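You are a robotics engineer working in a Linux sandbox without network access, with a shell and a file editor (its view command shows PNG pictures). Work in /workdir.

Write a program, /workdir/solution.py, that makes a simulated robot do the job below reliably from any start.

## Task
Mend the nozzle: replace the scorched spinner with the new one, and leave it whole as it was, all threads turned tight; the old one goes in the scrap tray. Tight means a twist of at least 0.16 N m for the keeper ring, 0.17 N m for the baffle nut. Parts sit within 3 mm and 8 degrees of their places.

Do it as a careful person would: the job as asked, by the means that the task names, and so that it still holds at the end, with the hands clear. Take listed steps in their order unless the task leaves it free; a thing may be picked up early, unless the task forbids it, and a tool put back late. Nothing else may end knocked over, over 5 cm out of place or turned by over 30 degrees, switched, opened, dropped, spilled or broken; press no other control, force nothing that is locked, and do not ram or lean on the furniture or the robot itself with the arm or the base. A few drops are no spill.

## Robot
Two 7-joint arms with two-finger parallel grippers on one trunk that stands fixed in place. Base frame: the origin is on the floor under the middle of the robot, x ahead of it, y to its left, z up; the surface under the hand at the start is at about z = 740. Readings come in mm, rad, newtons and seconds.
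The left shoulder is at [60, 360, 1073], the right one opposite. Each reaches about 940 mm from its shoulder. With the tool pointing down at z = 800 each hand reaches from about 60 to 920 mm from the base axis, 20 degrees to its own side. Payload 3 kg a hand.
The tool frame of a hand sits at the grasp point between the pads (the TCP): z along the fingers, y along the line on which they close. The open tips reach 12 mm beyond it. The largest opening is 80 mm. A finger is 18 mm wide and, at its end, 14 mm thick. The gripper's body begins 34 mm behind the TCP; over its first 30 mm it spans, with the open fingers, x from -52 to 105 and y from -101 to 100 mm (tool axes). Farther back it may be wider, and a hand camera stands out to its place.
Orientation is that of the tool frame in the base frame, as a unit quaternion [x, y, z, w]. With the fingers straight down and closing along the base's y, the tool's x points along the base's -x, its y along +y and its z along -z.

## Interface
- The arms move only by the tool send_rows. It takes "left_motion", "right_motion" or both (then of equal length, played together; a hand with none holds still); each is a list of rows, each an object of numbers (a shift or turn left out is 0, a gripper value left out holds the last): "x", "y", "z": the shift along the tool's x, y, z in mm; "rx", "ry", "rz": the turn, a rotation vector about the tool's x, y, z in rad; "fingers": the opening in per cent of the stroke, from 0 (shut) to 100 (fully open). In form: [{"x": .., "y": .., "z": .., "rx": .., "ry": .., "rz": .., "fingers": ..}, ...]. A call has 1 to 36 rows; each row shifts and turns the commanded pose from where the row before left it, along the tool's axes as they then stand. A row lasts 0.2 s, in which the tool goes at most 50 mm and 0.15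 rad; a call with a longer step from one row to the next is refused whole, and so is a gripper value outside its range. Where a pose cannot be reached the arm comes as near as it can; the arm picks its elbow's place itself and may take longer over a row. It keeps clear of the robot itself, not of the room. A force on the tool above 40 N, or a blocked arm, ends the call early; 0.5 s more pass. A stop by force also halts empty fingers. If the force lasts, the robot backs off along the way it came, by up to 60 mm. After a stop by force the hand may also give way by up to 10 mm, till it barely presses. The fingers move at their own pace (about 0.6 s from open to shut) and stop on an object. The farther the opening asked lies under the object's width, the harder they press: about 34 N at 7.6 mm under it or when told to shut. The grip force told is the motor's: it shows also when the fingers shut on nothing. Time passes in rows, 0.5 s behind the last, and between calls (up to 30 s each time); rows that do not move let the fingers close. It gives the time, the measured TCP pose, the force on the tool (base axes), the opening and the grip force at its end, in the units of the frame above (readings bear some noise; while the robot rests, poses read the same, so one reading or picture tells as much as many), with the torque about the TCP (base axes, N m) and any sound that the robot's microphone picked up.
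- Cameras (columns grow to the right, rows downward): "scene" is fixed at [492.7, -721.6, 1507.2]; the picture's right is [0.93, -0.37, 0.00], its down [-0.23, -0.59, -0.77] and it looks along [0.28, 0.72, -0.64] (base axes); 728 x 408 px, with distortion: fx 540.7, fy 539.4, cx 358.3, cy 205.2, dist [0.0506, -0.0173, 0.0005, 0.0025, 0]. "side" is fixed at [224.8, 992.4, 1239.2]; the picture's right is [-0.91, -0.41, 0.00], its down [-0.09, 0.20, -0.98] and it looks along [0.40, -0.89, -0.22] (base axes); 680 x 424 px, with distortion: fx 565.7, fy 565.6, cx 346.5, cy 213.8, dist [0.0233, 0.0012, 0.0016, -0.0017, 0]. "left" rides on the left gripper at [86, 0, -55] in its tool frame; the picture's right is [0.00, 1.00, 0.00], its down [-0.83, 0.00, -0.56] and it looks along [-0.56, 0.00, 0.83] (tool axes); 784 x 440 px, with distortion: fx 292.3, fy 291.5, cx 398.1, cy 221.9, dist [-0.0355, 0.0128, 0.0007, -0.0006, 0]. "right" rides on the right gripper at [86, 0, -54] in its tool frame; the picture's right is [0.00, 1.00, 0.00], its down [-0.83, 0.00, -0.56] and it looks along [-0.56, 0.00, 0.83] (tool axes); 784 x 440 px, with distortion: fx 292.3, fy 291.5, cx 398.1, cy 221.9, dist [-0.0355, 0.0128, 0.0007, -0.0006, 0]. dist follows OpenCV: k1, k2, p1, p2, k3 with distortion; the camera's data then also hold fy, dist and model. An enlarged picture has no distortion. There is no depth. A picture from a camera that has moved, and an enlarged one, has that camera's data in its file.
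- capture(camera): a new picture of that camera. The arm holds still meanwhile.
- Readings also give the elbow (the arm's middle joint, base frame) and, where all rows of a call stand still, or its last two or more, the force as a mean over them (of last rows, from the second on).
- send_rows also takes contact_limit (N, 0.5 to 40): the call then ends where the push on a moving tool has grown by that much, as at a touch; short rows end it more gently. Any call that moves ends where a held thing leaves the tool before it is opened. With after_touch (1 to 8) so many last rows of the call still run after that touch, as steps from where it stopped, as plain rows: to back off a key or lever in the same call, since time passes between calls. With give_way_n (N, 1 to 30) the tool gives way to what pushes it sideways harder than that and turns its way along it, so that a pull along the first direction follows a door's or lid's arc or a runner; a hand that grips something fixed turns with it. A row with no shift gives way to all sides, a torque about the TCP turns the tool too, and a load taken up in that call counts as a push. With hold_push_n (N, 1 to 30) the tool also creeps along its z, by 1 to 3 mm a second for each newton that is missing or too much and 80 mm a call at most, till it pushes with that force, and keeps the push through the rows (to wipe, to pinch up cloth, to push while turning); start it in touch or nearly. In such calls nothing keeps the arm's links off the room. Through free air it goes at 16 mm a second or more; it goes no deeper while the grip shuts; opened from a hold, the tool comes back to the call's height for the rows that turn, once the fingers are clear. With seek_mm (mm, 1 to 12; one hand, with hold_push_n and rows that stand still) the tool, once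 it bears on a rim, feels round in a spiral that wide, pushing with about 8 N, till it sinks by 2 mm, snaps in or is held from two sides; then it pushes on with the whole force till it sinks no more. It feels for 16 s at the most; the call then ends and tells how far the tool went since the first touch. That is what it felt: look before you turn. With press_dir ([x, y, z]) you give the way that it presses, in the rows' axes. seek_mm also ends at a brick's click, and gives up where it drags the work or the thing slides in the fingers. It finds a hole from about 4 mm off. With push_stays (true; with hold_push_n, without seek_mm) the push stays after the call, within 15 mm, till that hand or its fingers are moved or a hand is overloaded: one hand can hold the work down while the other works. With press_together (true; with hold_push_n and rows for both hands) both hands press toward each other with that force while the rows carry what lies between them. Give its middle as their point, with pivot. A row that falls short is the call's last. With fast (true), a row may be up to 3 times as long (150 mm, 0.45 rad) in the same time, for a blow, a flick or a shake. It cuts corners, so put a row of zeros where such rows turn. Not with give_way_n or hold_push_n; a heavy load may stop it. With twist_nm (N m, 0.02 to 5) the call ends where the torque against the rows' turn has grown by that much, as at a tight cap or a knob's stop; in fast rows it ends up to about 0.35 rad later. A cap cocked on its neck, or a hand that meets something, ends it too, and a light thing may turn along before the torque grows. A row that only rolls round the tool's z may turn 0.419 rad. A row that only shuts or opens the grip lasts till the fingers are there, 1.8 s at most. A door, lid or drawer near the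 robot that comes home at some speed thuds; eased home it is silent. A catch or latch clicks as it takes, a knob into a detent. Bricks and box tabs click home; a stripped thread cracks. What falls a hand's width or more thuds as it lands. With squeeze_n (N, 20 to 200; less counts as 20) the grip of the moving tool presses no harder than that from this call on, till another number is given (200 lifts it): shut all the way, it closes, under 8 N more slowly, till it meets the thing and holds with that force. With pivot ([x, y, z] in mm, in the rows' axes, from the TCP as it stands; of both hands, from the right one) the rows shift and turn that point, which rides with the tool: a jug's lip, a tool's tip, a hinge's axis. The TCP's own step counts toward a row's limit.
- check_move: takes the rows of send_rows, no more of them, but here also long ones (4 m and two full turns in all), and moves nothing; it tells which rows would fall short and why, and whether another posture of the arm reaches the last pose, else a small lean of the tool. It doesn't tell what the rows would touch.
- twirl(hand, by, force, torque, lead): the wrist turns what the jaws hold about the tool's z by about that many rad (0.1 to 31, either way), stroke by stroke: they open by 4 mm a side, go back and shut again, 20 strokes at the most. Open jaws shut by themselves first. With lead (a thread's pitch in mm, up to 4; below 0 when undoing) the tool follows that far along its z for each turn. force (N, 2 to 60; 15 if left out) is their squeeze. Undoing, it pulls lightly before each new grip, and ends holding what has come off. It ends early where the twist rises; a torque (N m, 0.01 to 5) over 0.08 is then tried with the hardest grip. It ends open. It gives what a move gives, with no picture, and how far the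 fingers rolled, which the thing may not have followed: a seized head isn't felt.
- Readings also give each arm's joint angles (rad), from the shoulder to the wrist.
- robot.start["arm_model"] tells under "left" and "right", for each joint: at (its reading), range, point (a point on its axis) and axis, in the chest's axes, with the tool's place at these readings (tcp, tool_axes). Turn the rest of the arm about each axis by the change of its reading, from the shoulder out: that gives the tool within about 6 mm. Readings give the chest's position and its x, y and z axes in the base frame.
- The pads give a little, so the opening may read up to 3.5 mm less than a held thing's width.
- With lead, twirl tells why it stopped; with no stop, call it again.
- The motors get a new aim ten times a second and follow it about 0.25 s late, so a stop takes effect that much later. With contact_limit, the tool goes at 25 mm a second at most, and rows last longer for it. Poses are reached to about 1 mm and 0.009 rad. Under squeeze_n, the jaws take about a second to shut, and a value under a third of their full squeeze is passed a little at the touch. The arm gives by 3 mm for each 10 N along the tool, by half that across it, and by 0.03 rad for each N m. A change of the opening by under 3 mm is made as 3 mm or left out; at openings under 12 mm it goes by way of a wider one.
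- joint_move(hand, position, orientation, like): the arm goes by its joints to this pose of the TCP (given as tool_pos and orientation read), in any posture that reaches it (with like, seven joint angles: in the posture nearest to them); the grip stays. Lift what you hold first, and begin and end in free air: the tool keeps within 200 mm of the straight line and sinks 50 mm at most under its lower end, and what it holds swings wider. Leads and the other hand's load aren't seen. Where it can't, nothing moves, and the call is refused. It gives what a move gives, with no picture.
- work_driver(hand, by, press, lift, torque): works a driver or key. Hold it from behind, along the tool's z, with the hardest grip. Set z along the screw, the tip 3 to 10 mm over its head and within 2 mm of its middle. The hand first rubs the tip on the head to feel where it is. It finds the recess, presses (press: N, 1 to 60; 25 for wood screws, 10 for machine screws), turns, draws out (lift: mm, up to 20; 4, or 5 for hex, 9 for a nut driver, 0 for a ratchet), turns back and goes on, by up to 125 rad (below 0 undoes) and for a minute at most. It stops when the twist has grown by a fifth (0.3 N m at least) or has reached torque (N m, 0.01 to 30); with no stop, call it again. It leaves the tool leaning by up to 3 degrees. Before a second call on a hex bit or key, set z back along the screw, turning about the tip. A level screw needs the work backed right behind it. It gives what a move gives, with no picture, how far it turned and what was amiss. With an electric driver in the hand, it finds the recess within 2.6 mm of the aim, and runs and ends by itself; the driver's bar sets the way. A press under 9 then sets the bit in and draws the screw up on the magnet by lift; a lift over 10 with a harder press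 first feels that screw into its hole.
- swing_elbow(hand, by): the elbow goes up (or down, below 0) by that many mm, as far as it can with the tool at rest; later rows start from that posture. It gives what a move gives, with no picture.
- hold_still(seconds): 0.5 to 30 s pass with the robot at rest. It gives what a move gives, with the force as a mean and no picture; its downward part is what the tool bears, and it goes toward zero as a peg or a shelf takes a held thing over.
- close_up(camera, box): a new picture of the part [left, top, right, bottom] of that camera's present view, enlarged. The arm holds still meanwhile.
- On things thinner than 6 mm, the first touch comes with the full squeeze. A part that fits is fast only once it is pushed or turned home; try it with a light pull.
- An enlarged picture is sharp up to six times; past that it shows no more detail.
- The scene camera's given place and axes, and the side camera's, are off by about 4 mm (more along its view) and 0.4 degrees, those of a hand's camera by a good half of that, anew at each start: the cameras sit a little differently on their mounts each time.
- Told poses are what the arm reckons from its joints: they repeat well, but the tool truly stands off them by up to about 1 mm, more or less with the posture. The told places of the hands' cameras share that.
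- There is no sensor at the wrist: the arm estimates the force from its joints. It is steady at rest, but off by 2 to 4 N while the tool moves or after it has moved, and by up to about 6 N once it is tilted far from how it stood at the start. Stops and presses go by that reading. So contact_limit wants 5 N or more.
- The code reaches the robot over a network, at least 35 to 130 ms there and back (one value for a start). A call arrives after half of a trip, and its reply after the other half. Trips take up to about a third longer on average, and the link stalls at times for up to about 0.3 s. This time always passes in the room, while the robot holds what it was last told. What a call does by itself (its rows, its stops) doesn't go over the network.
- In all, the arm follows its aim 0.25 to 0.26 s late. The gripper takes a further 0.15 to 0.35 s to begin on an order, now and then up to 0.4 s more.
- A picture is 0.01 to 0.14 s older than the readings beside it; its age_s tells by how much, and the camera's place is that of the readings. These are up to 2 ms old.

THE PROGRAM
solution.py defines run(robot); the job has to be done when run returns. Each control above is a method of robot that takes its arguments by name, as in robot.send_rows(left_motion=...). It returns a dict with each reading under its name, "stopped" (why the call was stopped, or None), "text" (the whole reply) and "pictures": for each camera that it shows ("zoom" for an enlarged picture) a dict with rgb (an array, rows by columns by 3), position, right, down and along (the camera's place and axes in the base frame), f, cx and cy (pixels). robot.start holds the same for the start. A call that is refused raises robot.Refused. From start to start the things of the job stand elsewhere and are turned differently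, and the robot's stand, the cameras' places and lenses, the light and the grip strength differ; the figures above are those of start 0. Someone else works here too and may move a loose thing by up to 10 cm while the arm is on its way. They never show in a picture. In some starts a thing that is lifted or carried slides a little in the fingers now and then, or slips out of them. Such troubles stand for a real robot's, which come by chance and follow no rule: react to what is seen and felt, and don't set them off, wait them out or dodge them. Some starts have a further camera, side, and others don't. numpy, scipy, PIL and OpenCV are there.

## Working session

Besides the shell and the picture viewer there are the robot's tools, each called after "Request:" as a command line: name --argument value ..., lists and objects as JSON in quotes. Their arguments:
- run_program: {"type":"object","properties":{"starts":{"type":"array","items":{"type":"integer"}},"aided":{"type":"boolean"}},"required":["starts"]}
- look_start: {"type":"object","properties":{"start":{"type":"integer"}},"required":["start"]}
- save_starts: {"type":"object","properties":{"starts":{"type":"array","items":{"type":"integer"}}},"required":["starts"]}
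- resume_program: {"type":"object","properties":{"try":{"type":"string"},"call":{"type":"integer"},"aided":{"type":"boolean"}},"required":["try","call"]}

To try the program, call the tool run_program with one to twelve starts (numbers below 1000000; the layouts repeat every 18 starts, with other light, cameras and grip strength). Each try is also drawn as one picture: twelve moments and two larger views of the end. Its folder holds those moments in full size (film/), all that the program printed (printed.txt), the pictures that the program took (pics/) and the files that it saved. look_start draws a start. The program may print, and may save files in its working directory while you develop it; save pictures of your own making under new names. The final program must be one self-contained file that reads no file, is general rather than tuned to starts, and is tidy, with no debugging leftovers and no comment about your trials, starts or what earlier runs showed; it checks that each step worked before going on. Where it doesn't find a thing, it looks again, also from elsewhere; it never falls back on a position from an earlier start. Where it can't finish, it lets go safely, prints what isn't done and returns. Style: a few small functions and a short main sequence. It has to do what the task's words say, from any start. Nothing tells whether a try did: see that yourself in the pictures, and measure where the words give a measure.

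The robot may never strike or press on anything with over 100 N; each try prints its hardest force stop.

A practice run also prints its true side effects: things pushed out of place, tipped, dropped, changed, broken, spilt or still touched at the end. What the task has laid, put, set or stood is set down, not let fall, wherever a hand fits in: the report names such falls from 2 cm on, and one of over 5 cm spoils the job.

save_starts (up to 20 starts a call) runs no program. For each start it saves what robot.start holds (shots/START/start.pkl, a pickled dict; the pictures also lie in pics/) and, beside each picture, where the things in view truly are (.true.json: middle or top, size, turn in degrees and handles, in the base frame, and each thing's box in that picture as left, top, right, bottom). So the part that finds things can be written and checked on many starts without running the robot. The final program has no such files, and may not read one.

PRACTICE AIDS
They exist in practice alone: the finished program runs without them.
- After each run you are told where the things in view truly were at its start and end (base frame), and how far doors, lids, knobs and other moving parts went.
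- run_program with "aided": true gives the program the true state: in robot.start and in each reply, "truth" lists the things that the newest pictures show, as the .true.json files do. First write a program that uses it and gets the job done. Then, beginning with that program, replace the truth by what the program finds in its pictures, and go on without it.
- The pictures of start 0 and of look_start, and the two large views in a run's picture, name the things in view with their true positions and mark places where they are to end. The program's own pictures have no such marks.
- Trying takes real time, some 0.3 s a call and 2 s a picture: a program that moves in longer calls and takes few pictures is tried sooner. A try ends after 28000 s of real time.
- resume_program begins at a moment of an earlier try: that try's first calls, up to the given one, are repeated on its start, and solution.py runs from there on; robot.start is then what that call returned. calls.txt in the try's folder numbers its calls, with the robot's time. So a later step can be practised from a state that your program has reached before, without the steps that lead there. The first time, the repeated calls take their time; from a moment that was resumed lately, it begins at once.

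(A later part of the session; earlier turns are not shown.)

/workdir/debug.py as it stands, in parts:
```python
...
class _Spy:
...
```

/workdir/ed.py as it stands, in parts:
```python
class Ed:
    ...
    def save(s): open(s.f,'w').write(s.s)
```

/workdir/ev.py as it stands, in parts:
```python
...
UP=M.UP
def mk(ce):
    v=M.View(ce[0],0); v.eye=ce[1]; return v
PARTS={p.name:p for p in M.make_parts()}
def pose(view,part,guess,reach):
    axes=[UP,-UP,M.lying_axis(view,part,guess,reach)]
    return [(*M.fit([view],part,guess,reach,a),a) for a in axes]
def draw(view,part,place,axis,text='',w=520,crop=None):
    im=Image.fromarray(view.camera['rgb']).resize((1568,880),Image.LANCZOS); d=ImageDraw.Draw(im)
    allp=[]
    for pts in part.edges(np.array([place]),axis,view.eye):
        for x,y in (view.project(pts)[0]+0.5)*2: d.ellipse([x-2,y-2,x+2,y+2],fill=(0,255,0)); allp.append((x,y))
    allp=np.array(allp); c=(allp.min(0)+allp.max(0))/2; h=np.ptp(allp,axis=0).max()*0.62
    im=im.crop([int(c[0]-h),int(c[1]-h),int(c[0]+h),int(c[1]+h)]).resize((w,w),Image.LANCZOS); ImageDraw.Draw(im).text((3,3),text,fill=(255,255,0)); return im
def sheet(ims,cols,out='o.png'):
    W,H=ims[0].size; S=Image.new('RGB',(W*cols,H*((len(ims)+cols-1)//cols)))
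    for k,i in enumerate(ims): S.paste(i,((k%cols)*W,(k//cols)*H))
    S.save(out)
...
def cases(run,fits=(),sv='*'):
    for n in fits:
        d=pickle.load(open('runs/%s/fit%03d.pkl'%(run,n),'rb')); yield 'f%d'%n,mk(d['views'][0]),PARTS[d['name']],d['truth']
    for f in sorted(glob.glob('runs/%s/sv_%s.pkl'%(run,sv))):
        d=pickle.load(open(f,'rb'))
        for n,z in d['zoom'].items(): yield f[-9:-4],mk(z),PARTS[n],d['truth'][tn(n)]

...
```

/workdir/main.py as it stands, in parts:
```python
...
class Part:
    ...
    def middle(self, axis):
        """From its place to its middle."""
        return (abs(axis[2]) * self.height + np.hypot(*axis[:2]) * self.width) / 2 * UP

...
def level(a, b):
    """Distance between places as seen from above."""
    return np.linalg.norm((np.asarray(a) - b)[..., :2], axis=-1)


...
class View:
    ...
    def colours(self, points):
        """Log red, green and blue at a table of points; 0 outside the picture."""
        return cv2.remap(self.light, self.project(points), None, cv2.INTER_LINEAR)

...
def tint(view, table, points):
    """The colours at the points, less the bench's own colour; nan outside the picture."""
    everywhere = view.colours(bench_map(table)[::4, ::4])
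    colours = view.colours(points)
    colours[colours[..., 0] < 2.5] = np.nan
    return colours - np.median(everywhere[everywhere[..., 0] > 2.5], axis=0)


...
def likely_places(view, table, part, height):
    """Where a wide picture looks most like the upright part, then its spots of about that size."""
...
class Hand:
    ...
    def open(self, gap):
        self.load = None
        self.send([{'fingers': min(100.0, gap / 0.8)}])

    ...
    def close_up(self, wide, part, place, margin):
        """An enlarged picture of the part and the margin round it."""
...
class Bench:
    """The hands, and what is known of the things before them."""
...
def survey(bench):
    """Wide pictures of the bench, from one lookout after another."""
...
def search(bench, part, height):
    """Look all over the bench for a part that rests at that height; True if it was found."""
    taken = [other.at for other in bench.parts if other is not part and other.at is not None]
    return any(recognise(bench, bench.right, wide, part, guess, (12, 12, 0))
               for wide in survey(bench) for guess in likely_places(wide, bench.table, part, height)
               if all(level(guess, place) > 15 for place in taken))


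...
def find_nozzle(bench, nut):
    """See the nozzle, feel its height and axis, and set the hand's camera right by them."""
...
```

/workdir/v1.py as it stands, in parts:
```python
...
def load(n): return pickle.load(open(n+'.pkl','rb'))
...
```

```bash
cd /workdir && cat > t12.py <<'EOF'
from ev import *
def ring(p,place,axis):
    a=np.cross(axis,[0.3,0.5,0.8]); a/=np.linalg.norm(a); b=np.cross(axis,a); t=np.radians(np.arange(0,360,10))[:,None]
    return place+p.middle(axis)+0.43*p.width*(np.cos(t)*a+np.sin(t)*b)
rows={}
def add(v,p,pl,a,run,tag):
    c=np.median(v.colours(ring(p,pl,a)[None])[0],0); L=v.light; tb=np.median(np.vstack([L[:,:60].reshape(-1,3),L[:,-60:].reshape(-1,3),L[:30].reshape(-1,3)]),0); c=c-tb
    rows.setdefault((p.name,tag),[]).append((c[0]-c[2],c[0]-c[1],c[1],tb[0]-tb[2],run))
for f in sorted(glob.glob('runs/01[6-8]_*/fit*.pkl')+glob.glob('runs/021_*/fit*.pkl')):
    d=pickle.load(open(f,'rb')); t=d['truth']
    if not t or t['tilt']>10 or t['centre'][2]>790 or len(d['views'])!=1 or np.linalg.norm(np.array(t['centre'][:2])-d['place'][:2])>6: continue
    add(mk(d['views'][0]),PARTS[d['name']],d['place'],UP,f[5:15],'up')
for tag,v,p,t in [*cases('019_start9',range(6,11)),*cases('022_start9',range(1,5))]:
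    g=np.array([*t['centre'][:2],740.3]); r=pose(v,p,g,(5,5,0)); s,pl,a=max(r,key=lambda x:x[0])
    if s>0.44: add(v,p,pl,a,tag,'fallen')
for k,r in sorted(rows.items()):
    a=np.array([x[:4] for x in r]); print('%-18s %-7s'%k,len(r),'r-b %.2f..%.2f  r-g %.2f..%.2f  g %.2f..%.2f  table r-b %.2f..%.2f'%tuple(np.c_[a.min(0),a.max(0)].ravel()))
for k in (('new spinner','up'),('scorched spinner','up')):
    for x in rows[k]: print(k[0],np.array(x[:4]),x[4])
EOF
python t12.py
```

```text
baffle disc        fallen  7 r-b -0.10..0.28  r-g -0.08..0.23  g -0.34..-0.22  table r-b -0.19..-0.12
baffle disc        up      16 r-b 0.50..0.72  r-g 0.27..0.35  g -0.00..0.14  table r-b -0.32..-0.09
baffle nut         fallen  12 r-b 0.16..0.36  r-g 0.09..0.19  g -1.20..-0.60  table r-b -0.21..-0.14
baffle nut         up      21 r-b 0.30..0.44  r-g 0.16..0.24  g -1.15..-0.56  table r-b -0.31..-0.08
keeper ring        fallen  9 r-b 0.30..1.06  r-g 0.08..0.35  g -0.44..0.58  table r-b -0.20..-0.13
keeper ring        up      18 r-b 0.60..0.77  r-g 0.13..0.17  g -0.54..-0.33  table r-b -0.30..-0.09
new spinner        fallen  10 r-b 0.34..0.41  r-g 0.16..0.18  g -0.30..0.51  table r-b -0.22..-0.14
new spinner        up      29 r-b -0.25..0.53  r-g 0.14..0.24  g -0.14..0.46  table r-b -0.30..0.57
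rubber bumper      fallen  10 r-b 1.39..2.01  r-g 0.71..0.90  g -1.15..-0.20  table r-b -0.19..-0.11
rubber bumper      up      23 r-b 1.44..1.74  r-g 0.72..0.86  g -0.90..-0.15  table r-b -0.28..-0.08
scorched spinner   up      11 r-b -0.82..0.78  r-g 0.01..0.41  g -0.99..-0.61  table r-b -0.32..1.46
new spinner [ 0.4   0.18  0.2  -0.27] 017_start1
new spinner [ 0.4   0.18  0.2  -0.27] 017_start1
new spinner [ 0.38  0.19  0.26 -0.26] 017_start1
new spinner [ 0.46  0.21 -0.14 -0.3 ] 017_start1
new spinner [ 0.38  0.18  0.25 -0.27] 018_start2
new spinner [ 0.39  0.18  0.25 -0.27] 018_start2
new spinner [ 0.45  0.22  0.25 -0.3 ] 018_start2
new spinner [ 0.49  0.22 -0.06 -0.29] 018_start2
new spinner [ 0.42  0.2   0.3  -0.3 ] 018_start3
new spinner [ 0.42  0.2   0.3  -0.3 ] 018_start3
new spinner [ 0.42  0.2   0.12 -0.28] 018_start3
new spinner [-0.25  0.18  0.34  0.56] 018_start4
new spinner [-0.25  0.18  0.34  0.56] 018_start4
new spinner [0.16 0.14 0.46 0.13] 018_start4
new spinner [0.17 0.15 0.45 0.13] 018_start4
new spinner [ 0.4   0.18  0.04 -0.11] 018_start4
new spinner [ 0.4   0.2   0.33 -0.25] 018_start7
new spinner [ 0.4   0.2   0.32 -0.25] 018_start7
new spinner [ 0.42  0.19  0.14 -0.24] 018_start7
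new spinner [ 0.53  0.24  0.04 -0.25] 018_start7
new spinner [ 0.4   0.18  0.28 -0.17] 018_start9
new spinner [ 0.4   0.18  0.28 -0.17] 018_start9
new spinner [ 0.49  0.22 -0.09 -0.2 ] 018_start9
new spinner [-0.25  0.17  0.36  0.57] 021_start4
new spinner [ 0.38  0.19  0.31 -0.07] 021_start4
new spinner [0.32 0.18 0.19 0.  ] 021_start4
new spinner [ 0.41  0.19  0.32 -0.26] 021_start5
new spinner [ 0.43  0.19  0.16 -0.25] 021_start5
new spinner [ 0.5   0.23 -0.13 -0.26] 021_start5
scorched spinner [-0.08  0.31 -0.99  0.58] 017_start1
scorched spinner [ 0.75  0.38 -0.7  -0.29] 018_start2
scorched spinner [-0.44  0.12 -0.77  0.93] 018_start2
scorched spinner [ 0.78  0.41 -0.75 -0.32] 018_start3
scorched spinner [ 0.69  0.36 -0.63 -0.22] 018_start3
scorched spinner [-0.6   0.07 -0.61  1.31] 018_start4
scorched spinner [-0.35  0.16 -0.64  0.84] 018_start7
scorched spinner [ 0.74  0.4  -0.76 -0.23] 018_start9
scorched spinner [-0.82  0.01 -0.86  1.46] 018_start9
scorched spinner [ 0.61  0.35 -0.85  0.07] 021_start4
scorched spinner [ 0.51  0.33 -0.7  -0.04] 021_start5
```

```bash
cd /workdir && cat > h4.py <<'EOF'
def run(robot):
    global _spy
    _spy=_Spy(robot); b=Bench(_spy); find_nozzle(b,b.nut); out=[]
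    for w in survey(b):
        T=dict(_spy.truth); c=[]
        for p in (b.bumper,b.nut,b.disc,b.keeper,b.new):
            for g in likely_places(w,b.table,p,b.table):
                v=b.right.close_up(w,p,g,(12,12,0)); c.append((p.name,g,(v.camera,v.eye)))
        print('cands',len(c)); out.append(dict(wide=(w.camera,w.eye),c=c,truth=T))
    _pk.dump(dict(views=out,foot=b.foot,handle=b.handle,tray=b.tray,table=b.table),open('neg.pkl','wb'))
EOF
cat main.py debug.py h4.py > solution.py
```

```text
(no output)
```

Request:
run_program --starts '[24,26,29,34]' --aided true

```text
start 24: the program ran to its end; ended at 68 s after 151 calls; force stops 0; side effects: none; picture: runs/025_start24/film.png
truly, at the start (base frame, mm): spinner middle [547.0, 14.0, 748.0], turned 163.0 degrees; baffle disc middle [760.0, -90.0, 909.0], turned -20.0 degrees; keeper ring middle [760.0, -90.0, 897.0], turned -20.0 degrees; baffle nut middle [760.0, -90.0, 919.0], turned -20.0 degrees; rubber bumper middle [760.0, -90.0, 883.0], turned -20.0 degrees; scrap top [746.0, 65.0, 744.0], turned -100.0 degrees
truly, at the end (base frame, mm): spinner middle [547.0, 14.0, 748.0], turned 163.0 degrees; baffle disc middle [760.0, -90.0, 909.0], turned -20.0 degrees; baffle nut middle [760.0, -90.0, 919.0], turned -20.0 degrees; rubber bumper middle [760.0, -90.0, 883.0], turned -20.0 degrees; scrap top [746.0, 65.0, 744.0], turned -100.0 degrees
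9  2.15 0.  ] tilt 0 yaw -20.0
    #5 6s send_ right=6 [760.9, -87.8, 986.5] yaw 0.00 lean 0.00 F [-1.5, -0.4, -0.1] gap 80.0 
    #8 9s send_ right=8 conta=10 [761.1, -87.8, 946.8] yaw 0.00 lean 0.00 F [-1.2, 0.8, 0.3] gap 80.0 
  FIT2 find_nozzle rubber bumper [762.05 -88.85 854.85] score 0.72 d_guess [ 1.15 -1.   -1.15] err [ 2.05  1.15 -1.15] tilt 0 yaw -20.0
    #11 11s send_ right=1 [761.1, -87.7, 947.1] yaw 0.00 lean 0.00 F [-1.0, 0.8, 0.3] gap 0.0 
    #12 13s send_ right=12 conta=6 [761.9, -88.6, 937.7] yaw 0.00 lean 0.00 F [-2.2, 1.0, 1.2] gap 0.0 >> stopped in row 10 (right hand): touch
    #13 16s send_ right=12 [761.3, -88.3, 985.9] yaw 1.57 lean 0.00 F [-0.8, 1.2, -0.8] gap 0.0 
    #14 18s send_ right=1 [761.4, -88.2, 985.9] yaw 1.57 lean 0.00 F [-0.7, 1.0, -0.9] gap 45.1 
    #16 21s send_ right=12 conta=10 [762.0, -88.4, 927.9] yaw 1.57 lean 0.00 F [-2.2, -0.1, 2.0] gap 45.1 
    #17 23s send_ right=1 squee=200 [759.6, -88.6, 927.8] yaw 1.57 lean 0.00 F [-9.2, -0.4, 1.1] gap 23.7 
    #18 24s send_ right=1 [759.5, -88.6, 927.8] yaw 1.57 lean 0.01 F [-1.6, 0.6, 0.7] gap 44.6 
    #19 25s send_ right=1 [761.8, -88.5, 953.2] yaw 1.57 lean 0.00 F [-1.0, 1.3, -0.5] gap 44.6 
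    #20 28s send_ right=12 [759.3, -88.8, 985.6] yaw -0.00 lean 0.01 F [-0.4, 0.3, -1.1] gap 44.6 
    #21 29s send_ right=1 [759.3, -89.0, 985.3] yaw 0.00 lean 0.01 F [-1.0, -0.3, -1.1] gap 44.6 
    #23 32s send_ right=12 conta=10 [758.8, -88.6, 929.2] yaw 0.00 lean 0.01 F [-0.1, 0.2, 1.5] gap 44.6 
    #24 34s send_ right=1 squee=200 [758.7, -89.0, 928.9] yaw -0.00 lean 0.01 F [0.3, 1.6, 1.3] gap 23.7 
    #25 35s send_ right=1 [758.7, -89.0, 928.9] yaw -0.00 lean 0.01 F [-0.2, 1.0, 1.4] gap 44.6 
    #26 36s send_ right=1 [759.5, -88.7, 953.0] yaw -0.00 lean 0.01 F [-1.0, 0.6, -0.8] gap 44.6 
 NOZZLE [759.6 -89.  740.7] handle 250.00000000000003 shift [ 2.45 -0.15 -1.85] tray (array([749.54,  68.24, 744.  ]), np.float64(1.405647582328576))
    #27 38s send_ right=7 [559.1, -129.8, 1081.3] yaw -0.00 lean 0.14 F [-0.5, 0.2, 0.1] gap 44.6 
cands 24
    #53 44s send_ right=6 [519.8, 89.4, 1079.8] yaw -0.00 lean 0.15 F [-1.0, -0.6, 0.4] gap 44.6 
cands 25
    #80 52s send_ right=12 [601.1, -379.9, 1078.4] yaw 0.00 lean 0.15 F [-1.5, 1.7, 0.4] gap 44.6 
cands 23
    #105 58s send_ right=7 [698.9, -149.7, 1079.7] yaw 0.00 lean 0.15 F [-1.2, 0.6, 1.4] gap 44.6 
cands 18
    #125 63s send_ right=8 [399.5, -130.4, 1080.4] yaw -0.00 lean 0.14 F [0.6, 0.4, -0.4] gap 44.6 
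cands 25

start 26: the program ran to its end; ended at 73 s after 150 calls; force stops 0; side effects: none; picture: runs/025_start26/film.png
truly, at the start (base frame, mm): spinner middle [473.0, 128.0, 748.0], turned 109.0 degrees; baffle disc middle [660.0, 10.0, 909.0], turned -20.0 degrees; keeper ring middle [660.0, 10.0, 897.0], turned -20.0 degrees; baffle nut middle [660.0, 10.0, 919.0], turned -20.0 degrees; rubber bumper middle [660.0, 10.0, 883.0], turned -20.0 degrees; scrap top [717.0, 167.0, 744.0], turned -170.0 degrees; scrap tray middle [717.0, 167.0, 755.0], turned -170.0 degrees
truly, at the end (base frame, mm): spinner middle [473.0, 128.0, 748.0], turned 109.0 degrees; baffle disc middle [660.0, 10.0, 909.0], turned -20.0 degrees; keeper ring middle [660.0, 10.0, 897.0], turned -20.0 degrees; baffle nut middle [660.0, 10.0, 919.0], turned -20.0 degrees; rubber bumper middle [660.0, 10.0, 883.0], turned -20.0 degrees; scrap top [717.0, 167.0, 744.0], turned -170.0 degrees
  0.  ] err [3.   1.25 0.  ] tilt 0 yaw -20.0
    #16 16s send_ right=5 [663.5, 9.7, 984.7] yaw 0.00 lean -0.00 F [0.1, -0.2, 0.4] gap 80.0 
    #19 19s send_ right=8 conta=10 [662.7, 11.3, 947.3] yaw -0.00 lean -0.00 F [0.5, 0.0, 1.2] gap 80.0 
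  FIT7 find_nozzle rubber bumper [661.75   9.5  859.1 ] score 0.72 d_guess [-1.25 -1.75  3.1 ] err [ 1.75 -0.5   3.1 ] tilt 0 yaw -20.0
    #22 21s send_ right=1 [662.7, 11.3, 947.3] yaw -0.00 lean -0.00 F [0.6, -0.1, 1.1] gap 0.0 
    #23 24s send_ right=13 conta=6 [662.3, 10.7, 937.5] yaw -0.00 lean -0.00 F [-0.1, -0.1, 0.9] gap 0.0 >> stopped in row 11 (right hand): touch
    #24 27s send_ right=12 [661.8, 9.3, 985.4] yaw 1.57 lean -0.00 F [0.2, 0.6, 0.2] gap 0.0 
    #25 28s send_ right=1 [661.7, 9.3, 985.2] yaw 1.57 lean -0.00 F [0.2, 0.6, 0.3] gap 45.4 
    #27 31s send_ right=12 conta=10 [661.6, 9.7, 928.9] yaw 1.57 lean -0.00 F [-0.1, 1.1, -1.5] gap 45.4 
    #28 32s send_ right=1 squee=200 [660.0, 9.5, 928.7] yaw 1.57 lean -0.00 F [-2.4, 0.9, -0.6] gap 23.7 
    #29 34s send_ right=1 [661.3, 9.5, 928.6] yaw 1.57 lean -0.00 F [-1.5, -0.4, -0.3] gap 44.7 
    #30 34s send_ right=1 [661.8, 9.1, 954.1] yaw 1.57 lean -0.00 F [-0.1, 0.2, -1.0] gap 44.7 
    #31 38s send_ right=12 [660.6, 9.6, 985.5] yaw -0.01 lean 0.00 F [2.0, 0.6, 0.1] gap 44.7 
    #32 38s send_ right=1 [660.6, 9.5, 985.4] yaw -0.00 lean 0.00 F [1.9, 0.6, 0.0] gap 44.7 
    #34 42s send_ right=12 conta=10 [660.5, 9.8, 928.7] yaw -0.00 lean 0.00 F [-0.4, 0.5, 2.6] gap 44.7 
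    #35 43s send_ right=1 squee=200 [660.7, 10.5, 928.8] yaw -0.00 lean 0.00 F [0.5, 3.7, 2.0] gap 23.5 
    #36 44s send_ right=1 [660.0, 9.3, 928.9] yaw -0.00 lean -0.00 F [-1.0, 0.0, 0.2] gap 44.5 
    #37 45s send_ right=1 [660.0, 9.5, 953.2] yaw -0.00 lean -0.00 F [0.4, 0.0, 1.0] gap 44.5 
 NOZZLE [660.   10.5 740.5] handle 250.00000000000003 shift [1.75 1.   2.6 ] tray (array([722.67, 171.3 , 744.  ]), np.float64(0.17985350493849095))
    #38 46s send_ right=6 [559.6, -129.8, 1081.2] yaw -0.00 lean 0.15 F [0.8, -0.4, -1.4] gap 44.5 
cands 21
    #61 51s send_ right=6 [520.4, 89.5, 1080.8] yaw -0.00 lean 0.15 F [-1.6, -1.6, -0.7] gap 44.5 
cands 23
    #86 58s send_ right=12 [601.1, -378.4, 1081.8] yaw 0.00 lean 0.15 F [-0.2, 0.0, -0.4] gap 44.5 
cands 17
    #105 64s send_ right=7 [700.4, -152.2, 1080.2] yaw 0.00 lean 0.15 F [-0.1, 1.3, 1.3] gap 44.5 
cands 18
    #125 69s send_ right=8 [400.2, -128.9, 1080.1] yaw 0.00 lean 0.15 F [-0.7, -0.2, -0.3] gap 44.5 
cands 24

start 29: the program ran to its end; ended at 69 s after 144 calls; force stops 0; side effects: none; picture: runs/025_start29/film.png
truly, at the start (base frame, mm): spinner middle [774.0, -218.0, 748.0], turned -48.0 degrees; baffle disc middle [760.0, -90.0, 909.0], turned -20.0 degrees; keeper ring middle [760.0, -90.0, 897.0], turned -20.0 degrees; baffle nut middle [760.0, -90.0, 919.0], turned -20.0 degrees; rubber bumper middle [760.0, -90.0, 883.0], turned -20.0 degrees; scrap top [752.0, 150.0, 744.0], turned -57.0 degrees
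truly, at the end (base frame, mm): spinner middle [774.0, -218.0, 748.0], turned -48.0 degrees; baffle disc middle [760.0, -90.0, 909.0], turned -20.0 degrees; keeper ring middle [760.0, -90.0, 897.0], turned -20.0 degrees; baffle nut middle [760.0, -90.0, 919.0], turned -20.0 degrees; rubber bumper middle [760.0, -90.0, 883.0], turned -20.0 degrees; scrap top [752.0, 150.0, 744.0], turned -57.0 degrees
] tilt 0 yaw -20.0
    #5 7s send_ right=6 [755.5, -89.6, 984.9] yaw -0.00 lean 0.01 F [-0.2, -2.7, 0.5] gap 80.0 
    #8 9s send_ right=8 conta=10 [756.6, -89.5, 947.5] yaw -0.00 lean -0.00 F [-0.9, -1.6, 1.2] gap 80.0 
  FIT2 find_nozzle rubber bumper [759.6 -88.4 854.7] score 0.77 d_guess [ 3.45  0.45 -1.3 ] err [-0.4  1.6 -1.3] tilt 0 yaw -20.0
    #11 11s send_ right=1 [756.7, -89.5, 947.3] yaw -0.00 lean -0.00 F [-0.9, -1.7, 1.1] gap 0.0 
    #12 14s send_ right=13 conta=6 [757.8, -88.8, 937.3] yaw -0.00 lean -0.00 F [0.8, -1.4, 1.3] gap 0.0 >> stopped in row 11 (right hand): touch
    #13 17s send_ right=12 [759.5, -88.6, 984.7] yaw 1.57 lean -0.00 F [-0.1, -1.7, 0.5] gap 0.0 
    #14 19s send_ right=1 [759.5, -88.4, 985.1] yaw 1.57 lean -0.00 F [-0.2, -1.3, 0.5] gap 44.5 
    #16 22s send_ right=12 conta=10 [760.0, -88.3, 929.0] yaw 1.57 lean -0.00 F [-0.2, -1.5, 1.6] gap 44.5 
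    #17 23s send_ right=1 squee=200 [760.3, -88.3, 929.1] yaw 1.57 lean -0.00 F [3.0, -0.6, 1.5] gap 23.5 
    #18 24s send_ right=1 [759.9, -88.1, 928.8] yaw 1.57 lean -0.00 F [0.2, -1.8, 0.4] gap 44.5 
    #19 25s send_ right=1 [759.4, -88.7, 953.4] yaw 1.57 lean -0.00 F [-0.8, -2.1, 1.3] gap 44.5 
    #20 28s send_ right=12 [760.0, -88.1, 984.4] yaw -0.00 lean -0.00 F [0.0, -1.4, 0.3] gap 44.5 
    #21 29s send_ right=1 [760.3, -88.0, 985.0] yaw 0.00 lean -0.00 F [0.1, -1.8, 0.5] gap 44.5 
    #23 32s send_ right=12 conta=10 [760.1, -88.2, 928.6] yaw 0.00 lean -0.00 F [-1.9, -2.1, 3.3] gap 44.5 
    #24 34s send_ right=1 squee=200 [760.2, -89.7, 928.8] yaw -0.00 lean -0.00 F [-6.4, -5.7, 3.8] gap 23.5 
    #25 36s send_ right=1 [760.2, -89.8, 928.7] yaw -0.00 lean 0.00 F [-2.3, -1.4, 3.0] gap 44.5 
    #26 37s send_ right=1 [760.5, -87.4, 953.3] yaw -0.00 lean 0.00 F [-0.4, -1.9, 0.1] gap 44.5 
 NOZZLE [760.3 -89.7 740.3] handle 246.00000000000003 shift [-0.7 -1.3 -1.6] tray (array([749.12, 153.23, 744.  ]), np.float64(2.134112621363283))
    #27 39s send_ right=7 [560.0, -129.7, 1080.2] yaw -0.00 lean 0.14 F [-1.4, -1.6, 1.2] gap 44.5 
cands 24
    #53 45s send_ right=6 [519.6, 90.5, 1080.1] yaw -0.00 lean 0.15 F [-0.4, -2.8, 0.3] gap 44.5 
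cands 16
    #71 52s send_ right=12 [601.6, -379.5, 1078.6] yaw 0.00 lean 0.16 F [-1.3, -2.0, 0.9] gap 44.5 
cands 25
    #98 58s send_ right=7 [700.1, -152.0, 1080.3] yaw -0.00 lean 0.15 F [-0.4, -1.1, 1.8] gap 44.5 
cands 23
    #123 65s send_ right=8 [400.6, -129.8, 1080.0] yaw 0.00 lean 0.15 F [-0.8, -2.2, 0.8] gap 44.5 
cands 20

start 34: the program ran to its end; ended at 72 s after 159 calls; force stops 0; side effects: none; picture: runs/025_start34/film.png
truly, at the start (base frame, mm): spinner middle [629.0, -176.0, 748.0], turned -114.0 degrees; baffle disc middle [710.0, -90.0, 909.0], turned -20.0 degrees; keeper ring middle [710.0, -90.0, 897.0], turned -20.0 degrees; baffle nut middle [710.0, -90.0, 919.0], turned -20.0 degrees; rubber bumper middle [710.0, -90.0, 883.0], turned -20.0 degrees; scrap top [719.0, 81.0, 744.0], turned 103.0 degrees; scrap tray middle [719.0, 81.0, 755.0], turned 103.0 degrees
truly, at the end (base frame, mm): spinner middle [629.0, -176.0, 748.0], turned -114.0 degrees; baffle disc middle [710.0, -90.0, 909.0], turned -20.0 degrees; keeper ring middle [710.0, -90.0, 897.0], turned -20.0 degrees; baffle nut middle [710.0, -90.0, 919.0], turned -20.0 degrees; rubber bumper middle [710.0, -90.0, 883.0], turned -20.0 degrees; scrap top [719.0, 81.0, 744.0], turned 103.0 degrees

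    #5 7s send_ right=5 [710.4, -90.3, 985.6] yaw 0.00 lean 0.00 F [-1.5, -0.3, 0.4] gap 79.9 
    #8 9s send_ right=8 conta=10 [710.7, -90.5, 947.0] yaw 0.00 lean -0.01 F [-1.2, 0.7, 0.2] gap 79.9 
  FIT2 find_nozzle rubber bumper [709.85 -89.55 855.65] score 0.66 d_guess [ 0.    0.6  -0.35] err [-0.15  0.45 -0.35] tilt 0 yaw -20.0
    #11 12s send_ right=1 [710.5, -90.4, 947.0] yaw 0.00 lean -0.01 F [-1.3, 0.4, 0.2] gap 0.0 
    #12 15s send_ right=13 conta=6 [710.4, -89.7, 937.6] yaw 0.00 lean -0.01 F [-1.4, 0.0, -0.7] gap 0.0 >> stopped in row 11 (right hand): touch
    #13 18s send_ right=12 [710.6, -89.6, 985.2] yaw 1.57 lean -0.01 F [-2.8, -1.3, -1.7] gap 0.0 
    #14 19s send_ right=1 [710.6, -89.7, 985.3] yaw 1.57 lean -0.01 F [-3.1, -1.3, -1.7] gap 44.5 
    #16 22s send_ right=12 conta=10 [710.2, -89.2, 928.9] yaw 1.57 lean -0.01 F [-1.9, -0.5, 2.9] gap 44.5 
    #17 24s send_ right=1 squee=200 [709.8, -89.3, 928.9] yaw 1.57 lean -0.01 F [-2.9, 0.4, 2.7] gap 23.5 
    #18 25s send_ right=1 [709.9, -89.3, 929.0] yaw 1.57 lean -0.01 F [-1.9, -0.3, 2.6] gap 44.5 
    #19 26s send_ right=1 [710.8, -89.2, 953.6] yaw 1.57 lean -0.01 F [-1.2, -1.4, 0.6] gap 44.5 
    #20 29s send_ right=12 [709.8, -88.9, 986.7] yaw -0.00 lean -0.01 F [-0.9, -0.5, -2.2] gap 44.5 
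    #21 30s send_ right=1 [710.0, -89.7, 986.6] yaw -0.00 lean -0.01 F [-0.4, -0.7, -2.3] gap 44.5 
    #23 33s send_ right=12 conta=10 [710.5, -89.4, 928.1] yaw -0.00 lean -0.01 F [-1.2, -0.4, 0.0] gap 44.5 
    #24 34s send_ right=1 squee=200 [710.5, -89.7, 928.3] yaw -0.00 lean -0.01 F [-1.3, -0.9, -0.1] gap 23.5 
    #25 36s send_ right=1 [710.5, -89.7, 928.3] yaw -0.00 lean -0.01 F [-1.4, -0.1, 0.0] gap 44.5 
    #26 37s send_ right=1 [710.7, -89.3, 953.6] yaw -0.00 lean -0.01 F [-3.2, 0.9, -0.3] gap 44.5 
 NOZZLE [709.8 -89.7 740.6] handle 250.00000000000003 shift [ 0.05 -0.15 -0.95] tray (array([720.12,  82.8 , 744.  ]), np.float64(1.7975951699019501))
    #27 39s send_ right=6 [560.8, -130.6, 1081.2] yaw 0.00 lean 0.14 F [-0.2, -0.5, 0.8] gap 44.5 
cands 24
    #53 45s send_ right=6 [520.5, 89.2, 1081.0] yaw 0.00 lean 0.15 F [-1.5, -2.1, -0.9] gap 44.5 
cands 23
    #78 53s send_ right=12 [600.6, -378.5, 1080.0] yaw 0.00 lean 0.15 F [-1.7, -0.1, -1.2] gap 44.5 
cands 25
    #105 60s send_ right=7 [700.9, -148.9, 1080.3] yaw 0.00 lean 0.15 F [0.0, -1.1, -0.5] gap 44.5 
cands 25
    #132 67s send_ right=8 [400.2, -129.8, 1080.5] yaw 0.00 lean 0.15 F [-0.8, -1.4, -1.1] gap 44.5 
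cands 26
```

```bash
cd /workdir && grep FIT runs/025_start26/printed.txt | cut -c1-200; cat > t13.py <<'EOF'
from ev import *
def ring(p,place,axis):
    a=np.cross(axis,[0.3,0.5,0.8]); a/=np.linalg.norm(a); b=np.cross(axis,a); t=np.radians(np.arange(0,360,10))[:,None]
    return place+p.middle(axis)+0.43*p.width*(np.cos(t)*a+np.sin(t)*b)
ims=[];res=[]
for s in sys.argv[1:]:
    D=pickle.load(open('runs/025_start%s/neg.pkl'%s,'rb'))
    for k,d in enumerate(D['views']):
        w=mk(d['wide'])
        for n,g,z in d['c']:
            v=mk(z); p=PARTS[n]; r=pose(v,p,g,(12,12,0)); sc,pl,a=max(r,key=lambda x:x[0])
            c=np.nanmedian(M.tint(w,D['table'],ring(p,pl,a)[None])[0],0)
            near=min(d['truth'].values(),key=lambda t:M.level(t['centre'],pl)) if d['truth'] else None
            sp=d['truth'].get('spinner'); onsp=sp and M.level(sp['centre'],pl)<30
            if sc>0.42:
                print(s,k,'%-13s'%n,np.array([x[0] for x in r]),'rb %.2f g %.2f'%(c[0]-c[2],c[1]),'SPINNER' if onsp else 'foot %.0f tray %.0f'%(M.level(pl,D['foot']),M.level(pl,D['tray'][0])),flush=True)
                if sc>0.52 and not onsp: ims.append(draw(v,p,pl,a,'%s %s %s %.2f'%(s,k,n,sc),w=196))
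if ims: sheet(ims[:32],8,'o%s.png'%sys.argv[1])
EOF
python t13.py 24 26 > /tmp/a.txt 2>/dev/null & python t13.py 29 34 > /tmp/b.txt 2>/dev/null; wait; cat /tmp/a.txt /tmp/b.txt | wc -l;  cat /tmp/a.txt /tmp/b.txt | python -c "
import sys,re
for l in sys.stdin:
    s=[float(x) for x in re.search(r'\[(.*?)\]',l).group(1).split()]
    if max(s)>0.5: print(l,end='')
"
```

```text
  FIT1 search rubber bumper [664.6  10.2 856. ] score 0.54 d_guess [ 0.6 -1.8  0. ] err [4.6 0.2 0. ] tilt 0 yaw -20.0
  FIT2 search rubber bumper [475.4   29.75 856.  ] score 0.11 d_guess [ -2.6  -10.25   0.  ] err [-184.6    19.75    0.  ] tilt 0 yaw -20.0
  FIT3 search rubber bumper [665.    8.8 856. ] score 0.52 d_guess [-1.   0.8  0. ] err [ 5.  -1.2  0. ] tilt 0 yaw -20.0
  FIT4 search rubber bumper [452.8 104.2 856. ] score 0.10 d_guess [-11.2  -9.8   0. ] err [-207.2   94.2    0. ] tilt 0 yaw -20.0
  FIT5 search rubber bumper [622.4 135.2 856. ] score 0.20 d_guess [-11.6  -6.8   0. ] err [-37.6 125.2   0. ] tilt 0 yaw -20.0
  FIT6 search rubber bumper [663.    11.25 856.  ] score 0.60 d_guess [-1.   -0.75  0.  ] err [3.   1.25 0.  ] tilt 0 yaw -20.0
  FIT7 find_nozzle rubber bumper [661.75   9.5  859.1 ] score 0.72 d_guess [-1.25 -1.75  3.1 ] err [ 1.75 -0.5   3.1 ] tilt 0 yaw -20.0
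0
```

```bash
cd /workdir && ls runs/025_start24 | head; python t13.py 24 2>&1 | tail -5
```

```text
calls.txt
film
film.png
fit001.pkl
fit002.pkl
neg.pkl
pics
printed.txt
solution.py
         ~~~^^^^^^^^^^^^^^^^^^^^^^^^^^^^^^^^^^^^^^^^^^^^^^^^^^^^^^^^^^
  File "/workdir/t13.py", line 13, in <lambda>
    near=min(d['truth'].values(),key=lambda t:M.level(t['centre'],pl)) if d['truth'] else None
                                                      ~^^^^^^^^^^
KeyError: 'centre'
```

```bash
cd /workdir && sed -i '/near=min/d' t13.py && (python t13.py 24 26 > /tmp/a.txt 2>/tmp/ea & python t13.py 29 34 > /tmp/b.txt 2>/tmp/eb; wait); grep -v -i warn /tmp/ea | tail -3; cat /tmp/a.txt /tmp/b.txt | wc -l;  cat /tmp/a.txt /tmp/b.txt | python -c "
import sys,re
for l in sys.stdin:
    s=[float(x) for x in re.search(r'\[(.*?)\]',l).group(1).split()]
    if max(s)>0.52: print(l,end='')
"
```

```text
108
24 0 keeper ring   [0.72 0.42 0.28] rb 0.38 g 0.36 SPINNER
24 0 keeper ring   [0.7  0.42 0.31] rb 0.38 g 0.36 SPINNER
24 0 new spinner   [1.04 0.63 0.23] rb 0.39 g 0.29 SPINNER
24 0 new spinner   [1.06 0.64 0.25] rb 0.39 g 0.29 SPINNER
24 1 keeper ring   [0.68 0.37 0.2 ] rb 0.40 g 0.31 SPINNER
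24 1 keeper ring   [0.67 0.36 0.19] rb 0.40 g 0.31 SPINNER
24 1 new spinner   [1.01 0.7  0.27] rb 0.41 g 0.23 SPINNER
24 1 new spinner   [0.3  0.23 0.9 ] rb 0.39 g 0.34 foot 236 tray 178
24 1 new spinner   [1.02 0.69 0.25] rb 0.41 g 0.23 SPINNER
24 2 keeper ring   [0.65 0.45 0.51] rb 0.37 g 0.02 SPINNER
24 2 keeper ring   [0.65 0.45 0.52] rb 0.37 g 0.02 SPINNER
24 2 new spinner   [1.01 0.55 0.5 ] rb 0.38 g 0.24 SPINNER
24 2 new spinner   [1.03 0.59 0.49] rb 0.38 g 0.24 SPINNER
24 3 baffle nut    [0.57 0.5  0.3 ] rb 0.36 g -0.91 foot 116 tray 162
24 3 new spinner   [0.9  0.51 0.19] rb 0.37 g 0.34 SPINNER
24 4 keeper ring   [0.72 0.45 0.34] rb 0.37 g 0.21 SPINNER
24 4 keeper ring   [0.72 0.45 0.34] rb 0.37 g 0.23 SPINNER
24 4 new spinner   [1.07 0.59 0.36] rb 0.38 g 0.32 SPINNER
24 4 new spinner   [0.32 0.29 0.54] rb -0.03 g -0.10 foot 78 tray 137
24 4 new spinner   [1.07 0.61 0.37] rb 0.38 g 0.32 SPINNER
26 0 baffle nut    [0.54 0.53 0.48] rb 0.35 g -0.78 foot 176 tray 94
26 0 keeper ring   [0.67 0.39 0.33] rb 0.39 g 0.37 SPINNER
26 0 keeper ring   [0.65 0.37 0.33] rb 0.39 g 0.37 SPINNER
26 0 new spinner   [1.07 0.6  0.34] rb 0.42 g 0.32 SPINNER
26 0 new spinner   [1.07 0.6  0.33] rb 0.42 g 0.32 SPINNER
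26 1 keeper ring   [0.68 0.39 0.2 ] rb 0.41 g 0.42 SPINNER
26 1 keeper ring   [0.68 0.39 0.18] rb 0.41 g 0.42 SPINNER
26 1 new spinner   [1.05 0.69 0.23] rb 0.41 g 0.37 SPINNER
26 1 new spinner   [1.05 0.7  0.23] rb 0.41 g 0.37 SPINNER
26 2 new spinner   [0.27 0.17 0.84] rb 0.41 g 0.37 foot 414 tray 523
26 3 baffle nut    [0.54 0.43 0.35] rb 0.33 g -0.53 foot 129 tray 45
26 4 keeper ring   [0.74 0.43 0.28] rb 0.41 g 0.15 SPINNER
26 4 keeper ring   [0.74 0.43 0.27] rb 0.41 g 0.15 SPINNER
26 4 new spinner   [1.07 0.54 0.39] rb 0.42 g 0.25 SPINNER
26 4 new spinner   [1.06 0.55 0.39] rb 0.42 g 0.25 SPINNER
29 0 keeper ring   [0.69 0.45 0.3 ] rb 0.34 g 0.15 SPINNER
29 0 keeper ring   [0.69 0.46 0.37] rb 0.34 g 0.14 SPINNER
29 0 new spinner   [1.02 0.55 0.4 ] rb 0.36 g 0.22 SPINNER
29 0 new spinner   [1.02 0.55 0.4 ] rb 0.36 g 0.22 SPINNER
29 1 new spinner   [0.58 0.34 0.26] rb 0.36 g 0.18 SPINNER
29 2 keeper ring   [0.73 0.45 0.39] rb 0.36 g 0.15 SPINNER
29 2 keeper ring   [0.73 0.44 0.36] rb 0.36 g 0.15 SPINNER
29 2 new spinner   [1.05 0.56 0.39] rb 0.36 g 0.23 SPINNER
29 2 new spinner   [1.06 0.57 0.38] rb 0.36 g 0.23 SPINNER
29 3 baffle nut    [0.62 0.51 0.3 ] rb 0.36 g -0.89 foot 114 tray 240
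29 3 keeper ring   [0.68 0.43 0.26] rb 0.38 g 0.19 SPINNER
29 3 keeper ring   [0.69 0.43 0.28] rb 0.38 g 0.19 SPINNER
29 3 new spinner   [1.05 0.54 0.26] rb 0.37 g 0.13 SPINNER
29 3 new spinner   [1.05 0.55 0.27] rb 0.37 g 0.13 SPINNER
29 4 keeper ring   [0.63 0.49 0.37] rb 0.34 g -0.02 SPINNER
29 4 new spinner   [0.94 0.54 0.47] rb 0.35 g 0.21 SPINNER
34 0 baffle nut    [0.56 0.53 0.57] rb 0.40 g -0.74 foot 181 tray 218
34 0 keeper ring   [0.73 0.42 0.28] rb 0.39 g 0.22 SPINNER
34 0 keeper ring   [0.74 0.44 0.32] rb 0.38 g 0.22 SPINNER
34 0 new spinner   [1.04 0.63 0.28] rb 0.39 g 0.20 SPINNER
34 0 new spinner   [1.05 0.64 0.26] rb 0.39 g 0.20 SPINNER
34 1 keeper ring   [0.77 0.48 0.39] rb 0.36 g 0.14 SPINNER
34 1 keeper ring   [0.77 0.48 0.39] rb 0.37 g 0.14 SPINNER
34 1 new spinner   [1.06 0.6  0.36] rb 0.36 g 0.28 SPINNER
34 1 new spinner   [1.05 0.58 0.38] rb 0.36 g 0.28 SPINNER
34 2 keeper ring   [0.68 0.41 0.3 ] rb 0.36 g 0.28 SPINNER
34 2 keeper ring   [0.68 0.4  0.28] rb 0.36 g 0.28 SPINNER
34 2 new spinner   [1.07 0.66 0.31] rb 0.37 g 0.20 SPINNER
34 2 new spinner   [1.06 0.65 0.33] rb 0.38 g 0.18 SPINNER
34 3 baffle nut    [0.56 0.62 0.49] rb 0.76 g -0.47 foot 220 tray 298
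34 3 keeper ring   [0.7  0.41 0.19] rb 0.31 g 0.41 SPINNER
34 3 keeper ring   [0.55 0.49 0.4 ] rb 0.94 g -0.47 foot 219 tray 298
34 3 keeper ring   [0.69 0.41 0.18] rb 0.31 g 0.41 SPINNER
34 3 new spinner   [1.11 0.97 0.21] rb 0.33 g 0.36 SPINNER
34 3 new spinner   [1.11 0.97 0.22] rb 0.33 g 0.36 SPINNER
34 4 rubber bumper [0.21 0.19 0.53] rb 0.02 g -0.26 foot 73 tray 119
34 4 keeper ring   [0.78 0.54 0.39] rb 0.36 g 0.15 SPINNER
34 4 keeper ring   [0.27 0.22 0.65] rb 0.37 g 0.12 foot 166 tray 179
34 4 keeper ring   [0.78 0.53 0.34] rb 0.36 g 0.15 SPINNER
34 4 new spinner   [1.05 0.7  0.39] rb 0.35 g 0.30 SPINNER
34 4 new spinner   [1.05 0.7  0.39] rb 0.35 g 0.30 SPINNER
```

```bash
cd /workdir && python - <<'EOF'
from PIL import Image
a,b=Image.open('o24.png'),Image.open('o29.png'); S=Image.new('RGB',(a.width,a.height+b.height)); S.paste(a,(0,0)); S.paste(b,(0,a.height)); S.save('o.png')
EOF
```

```text
(no output)
```

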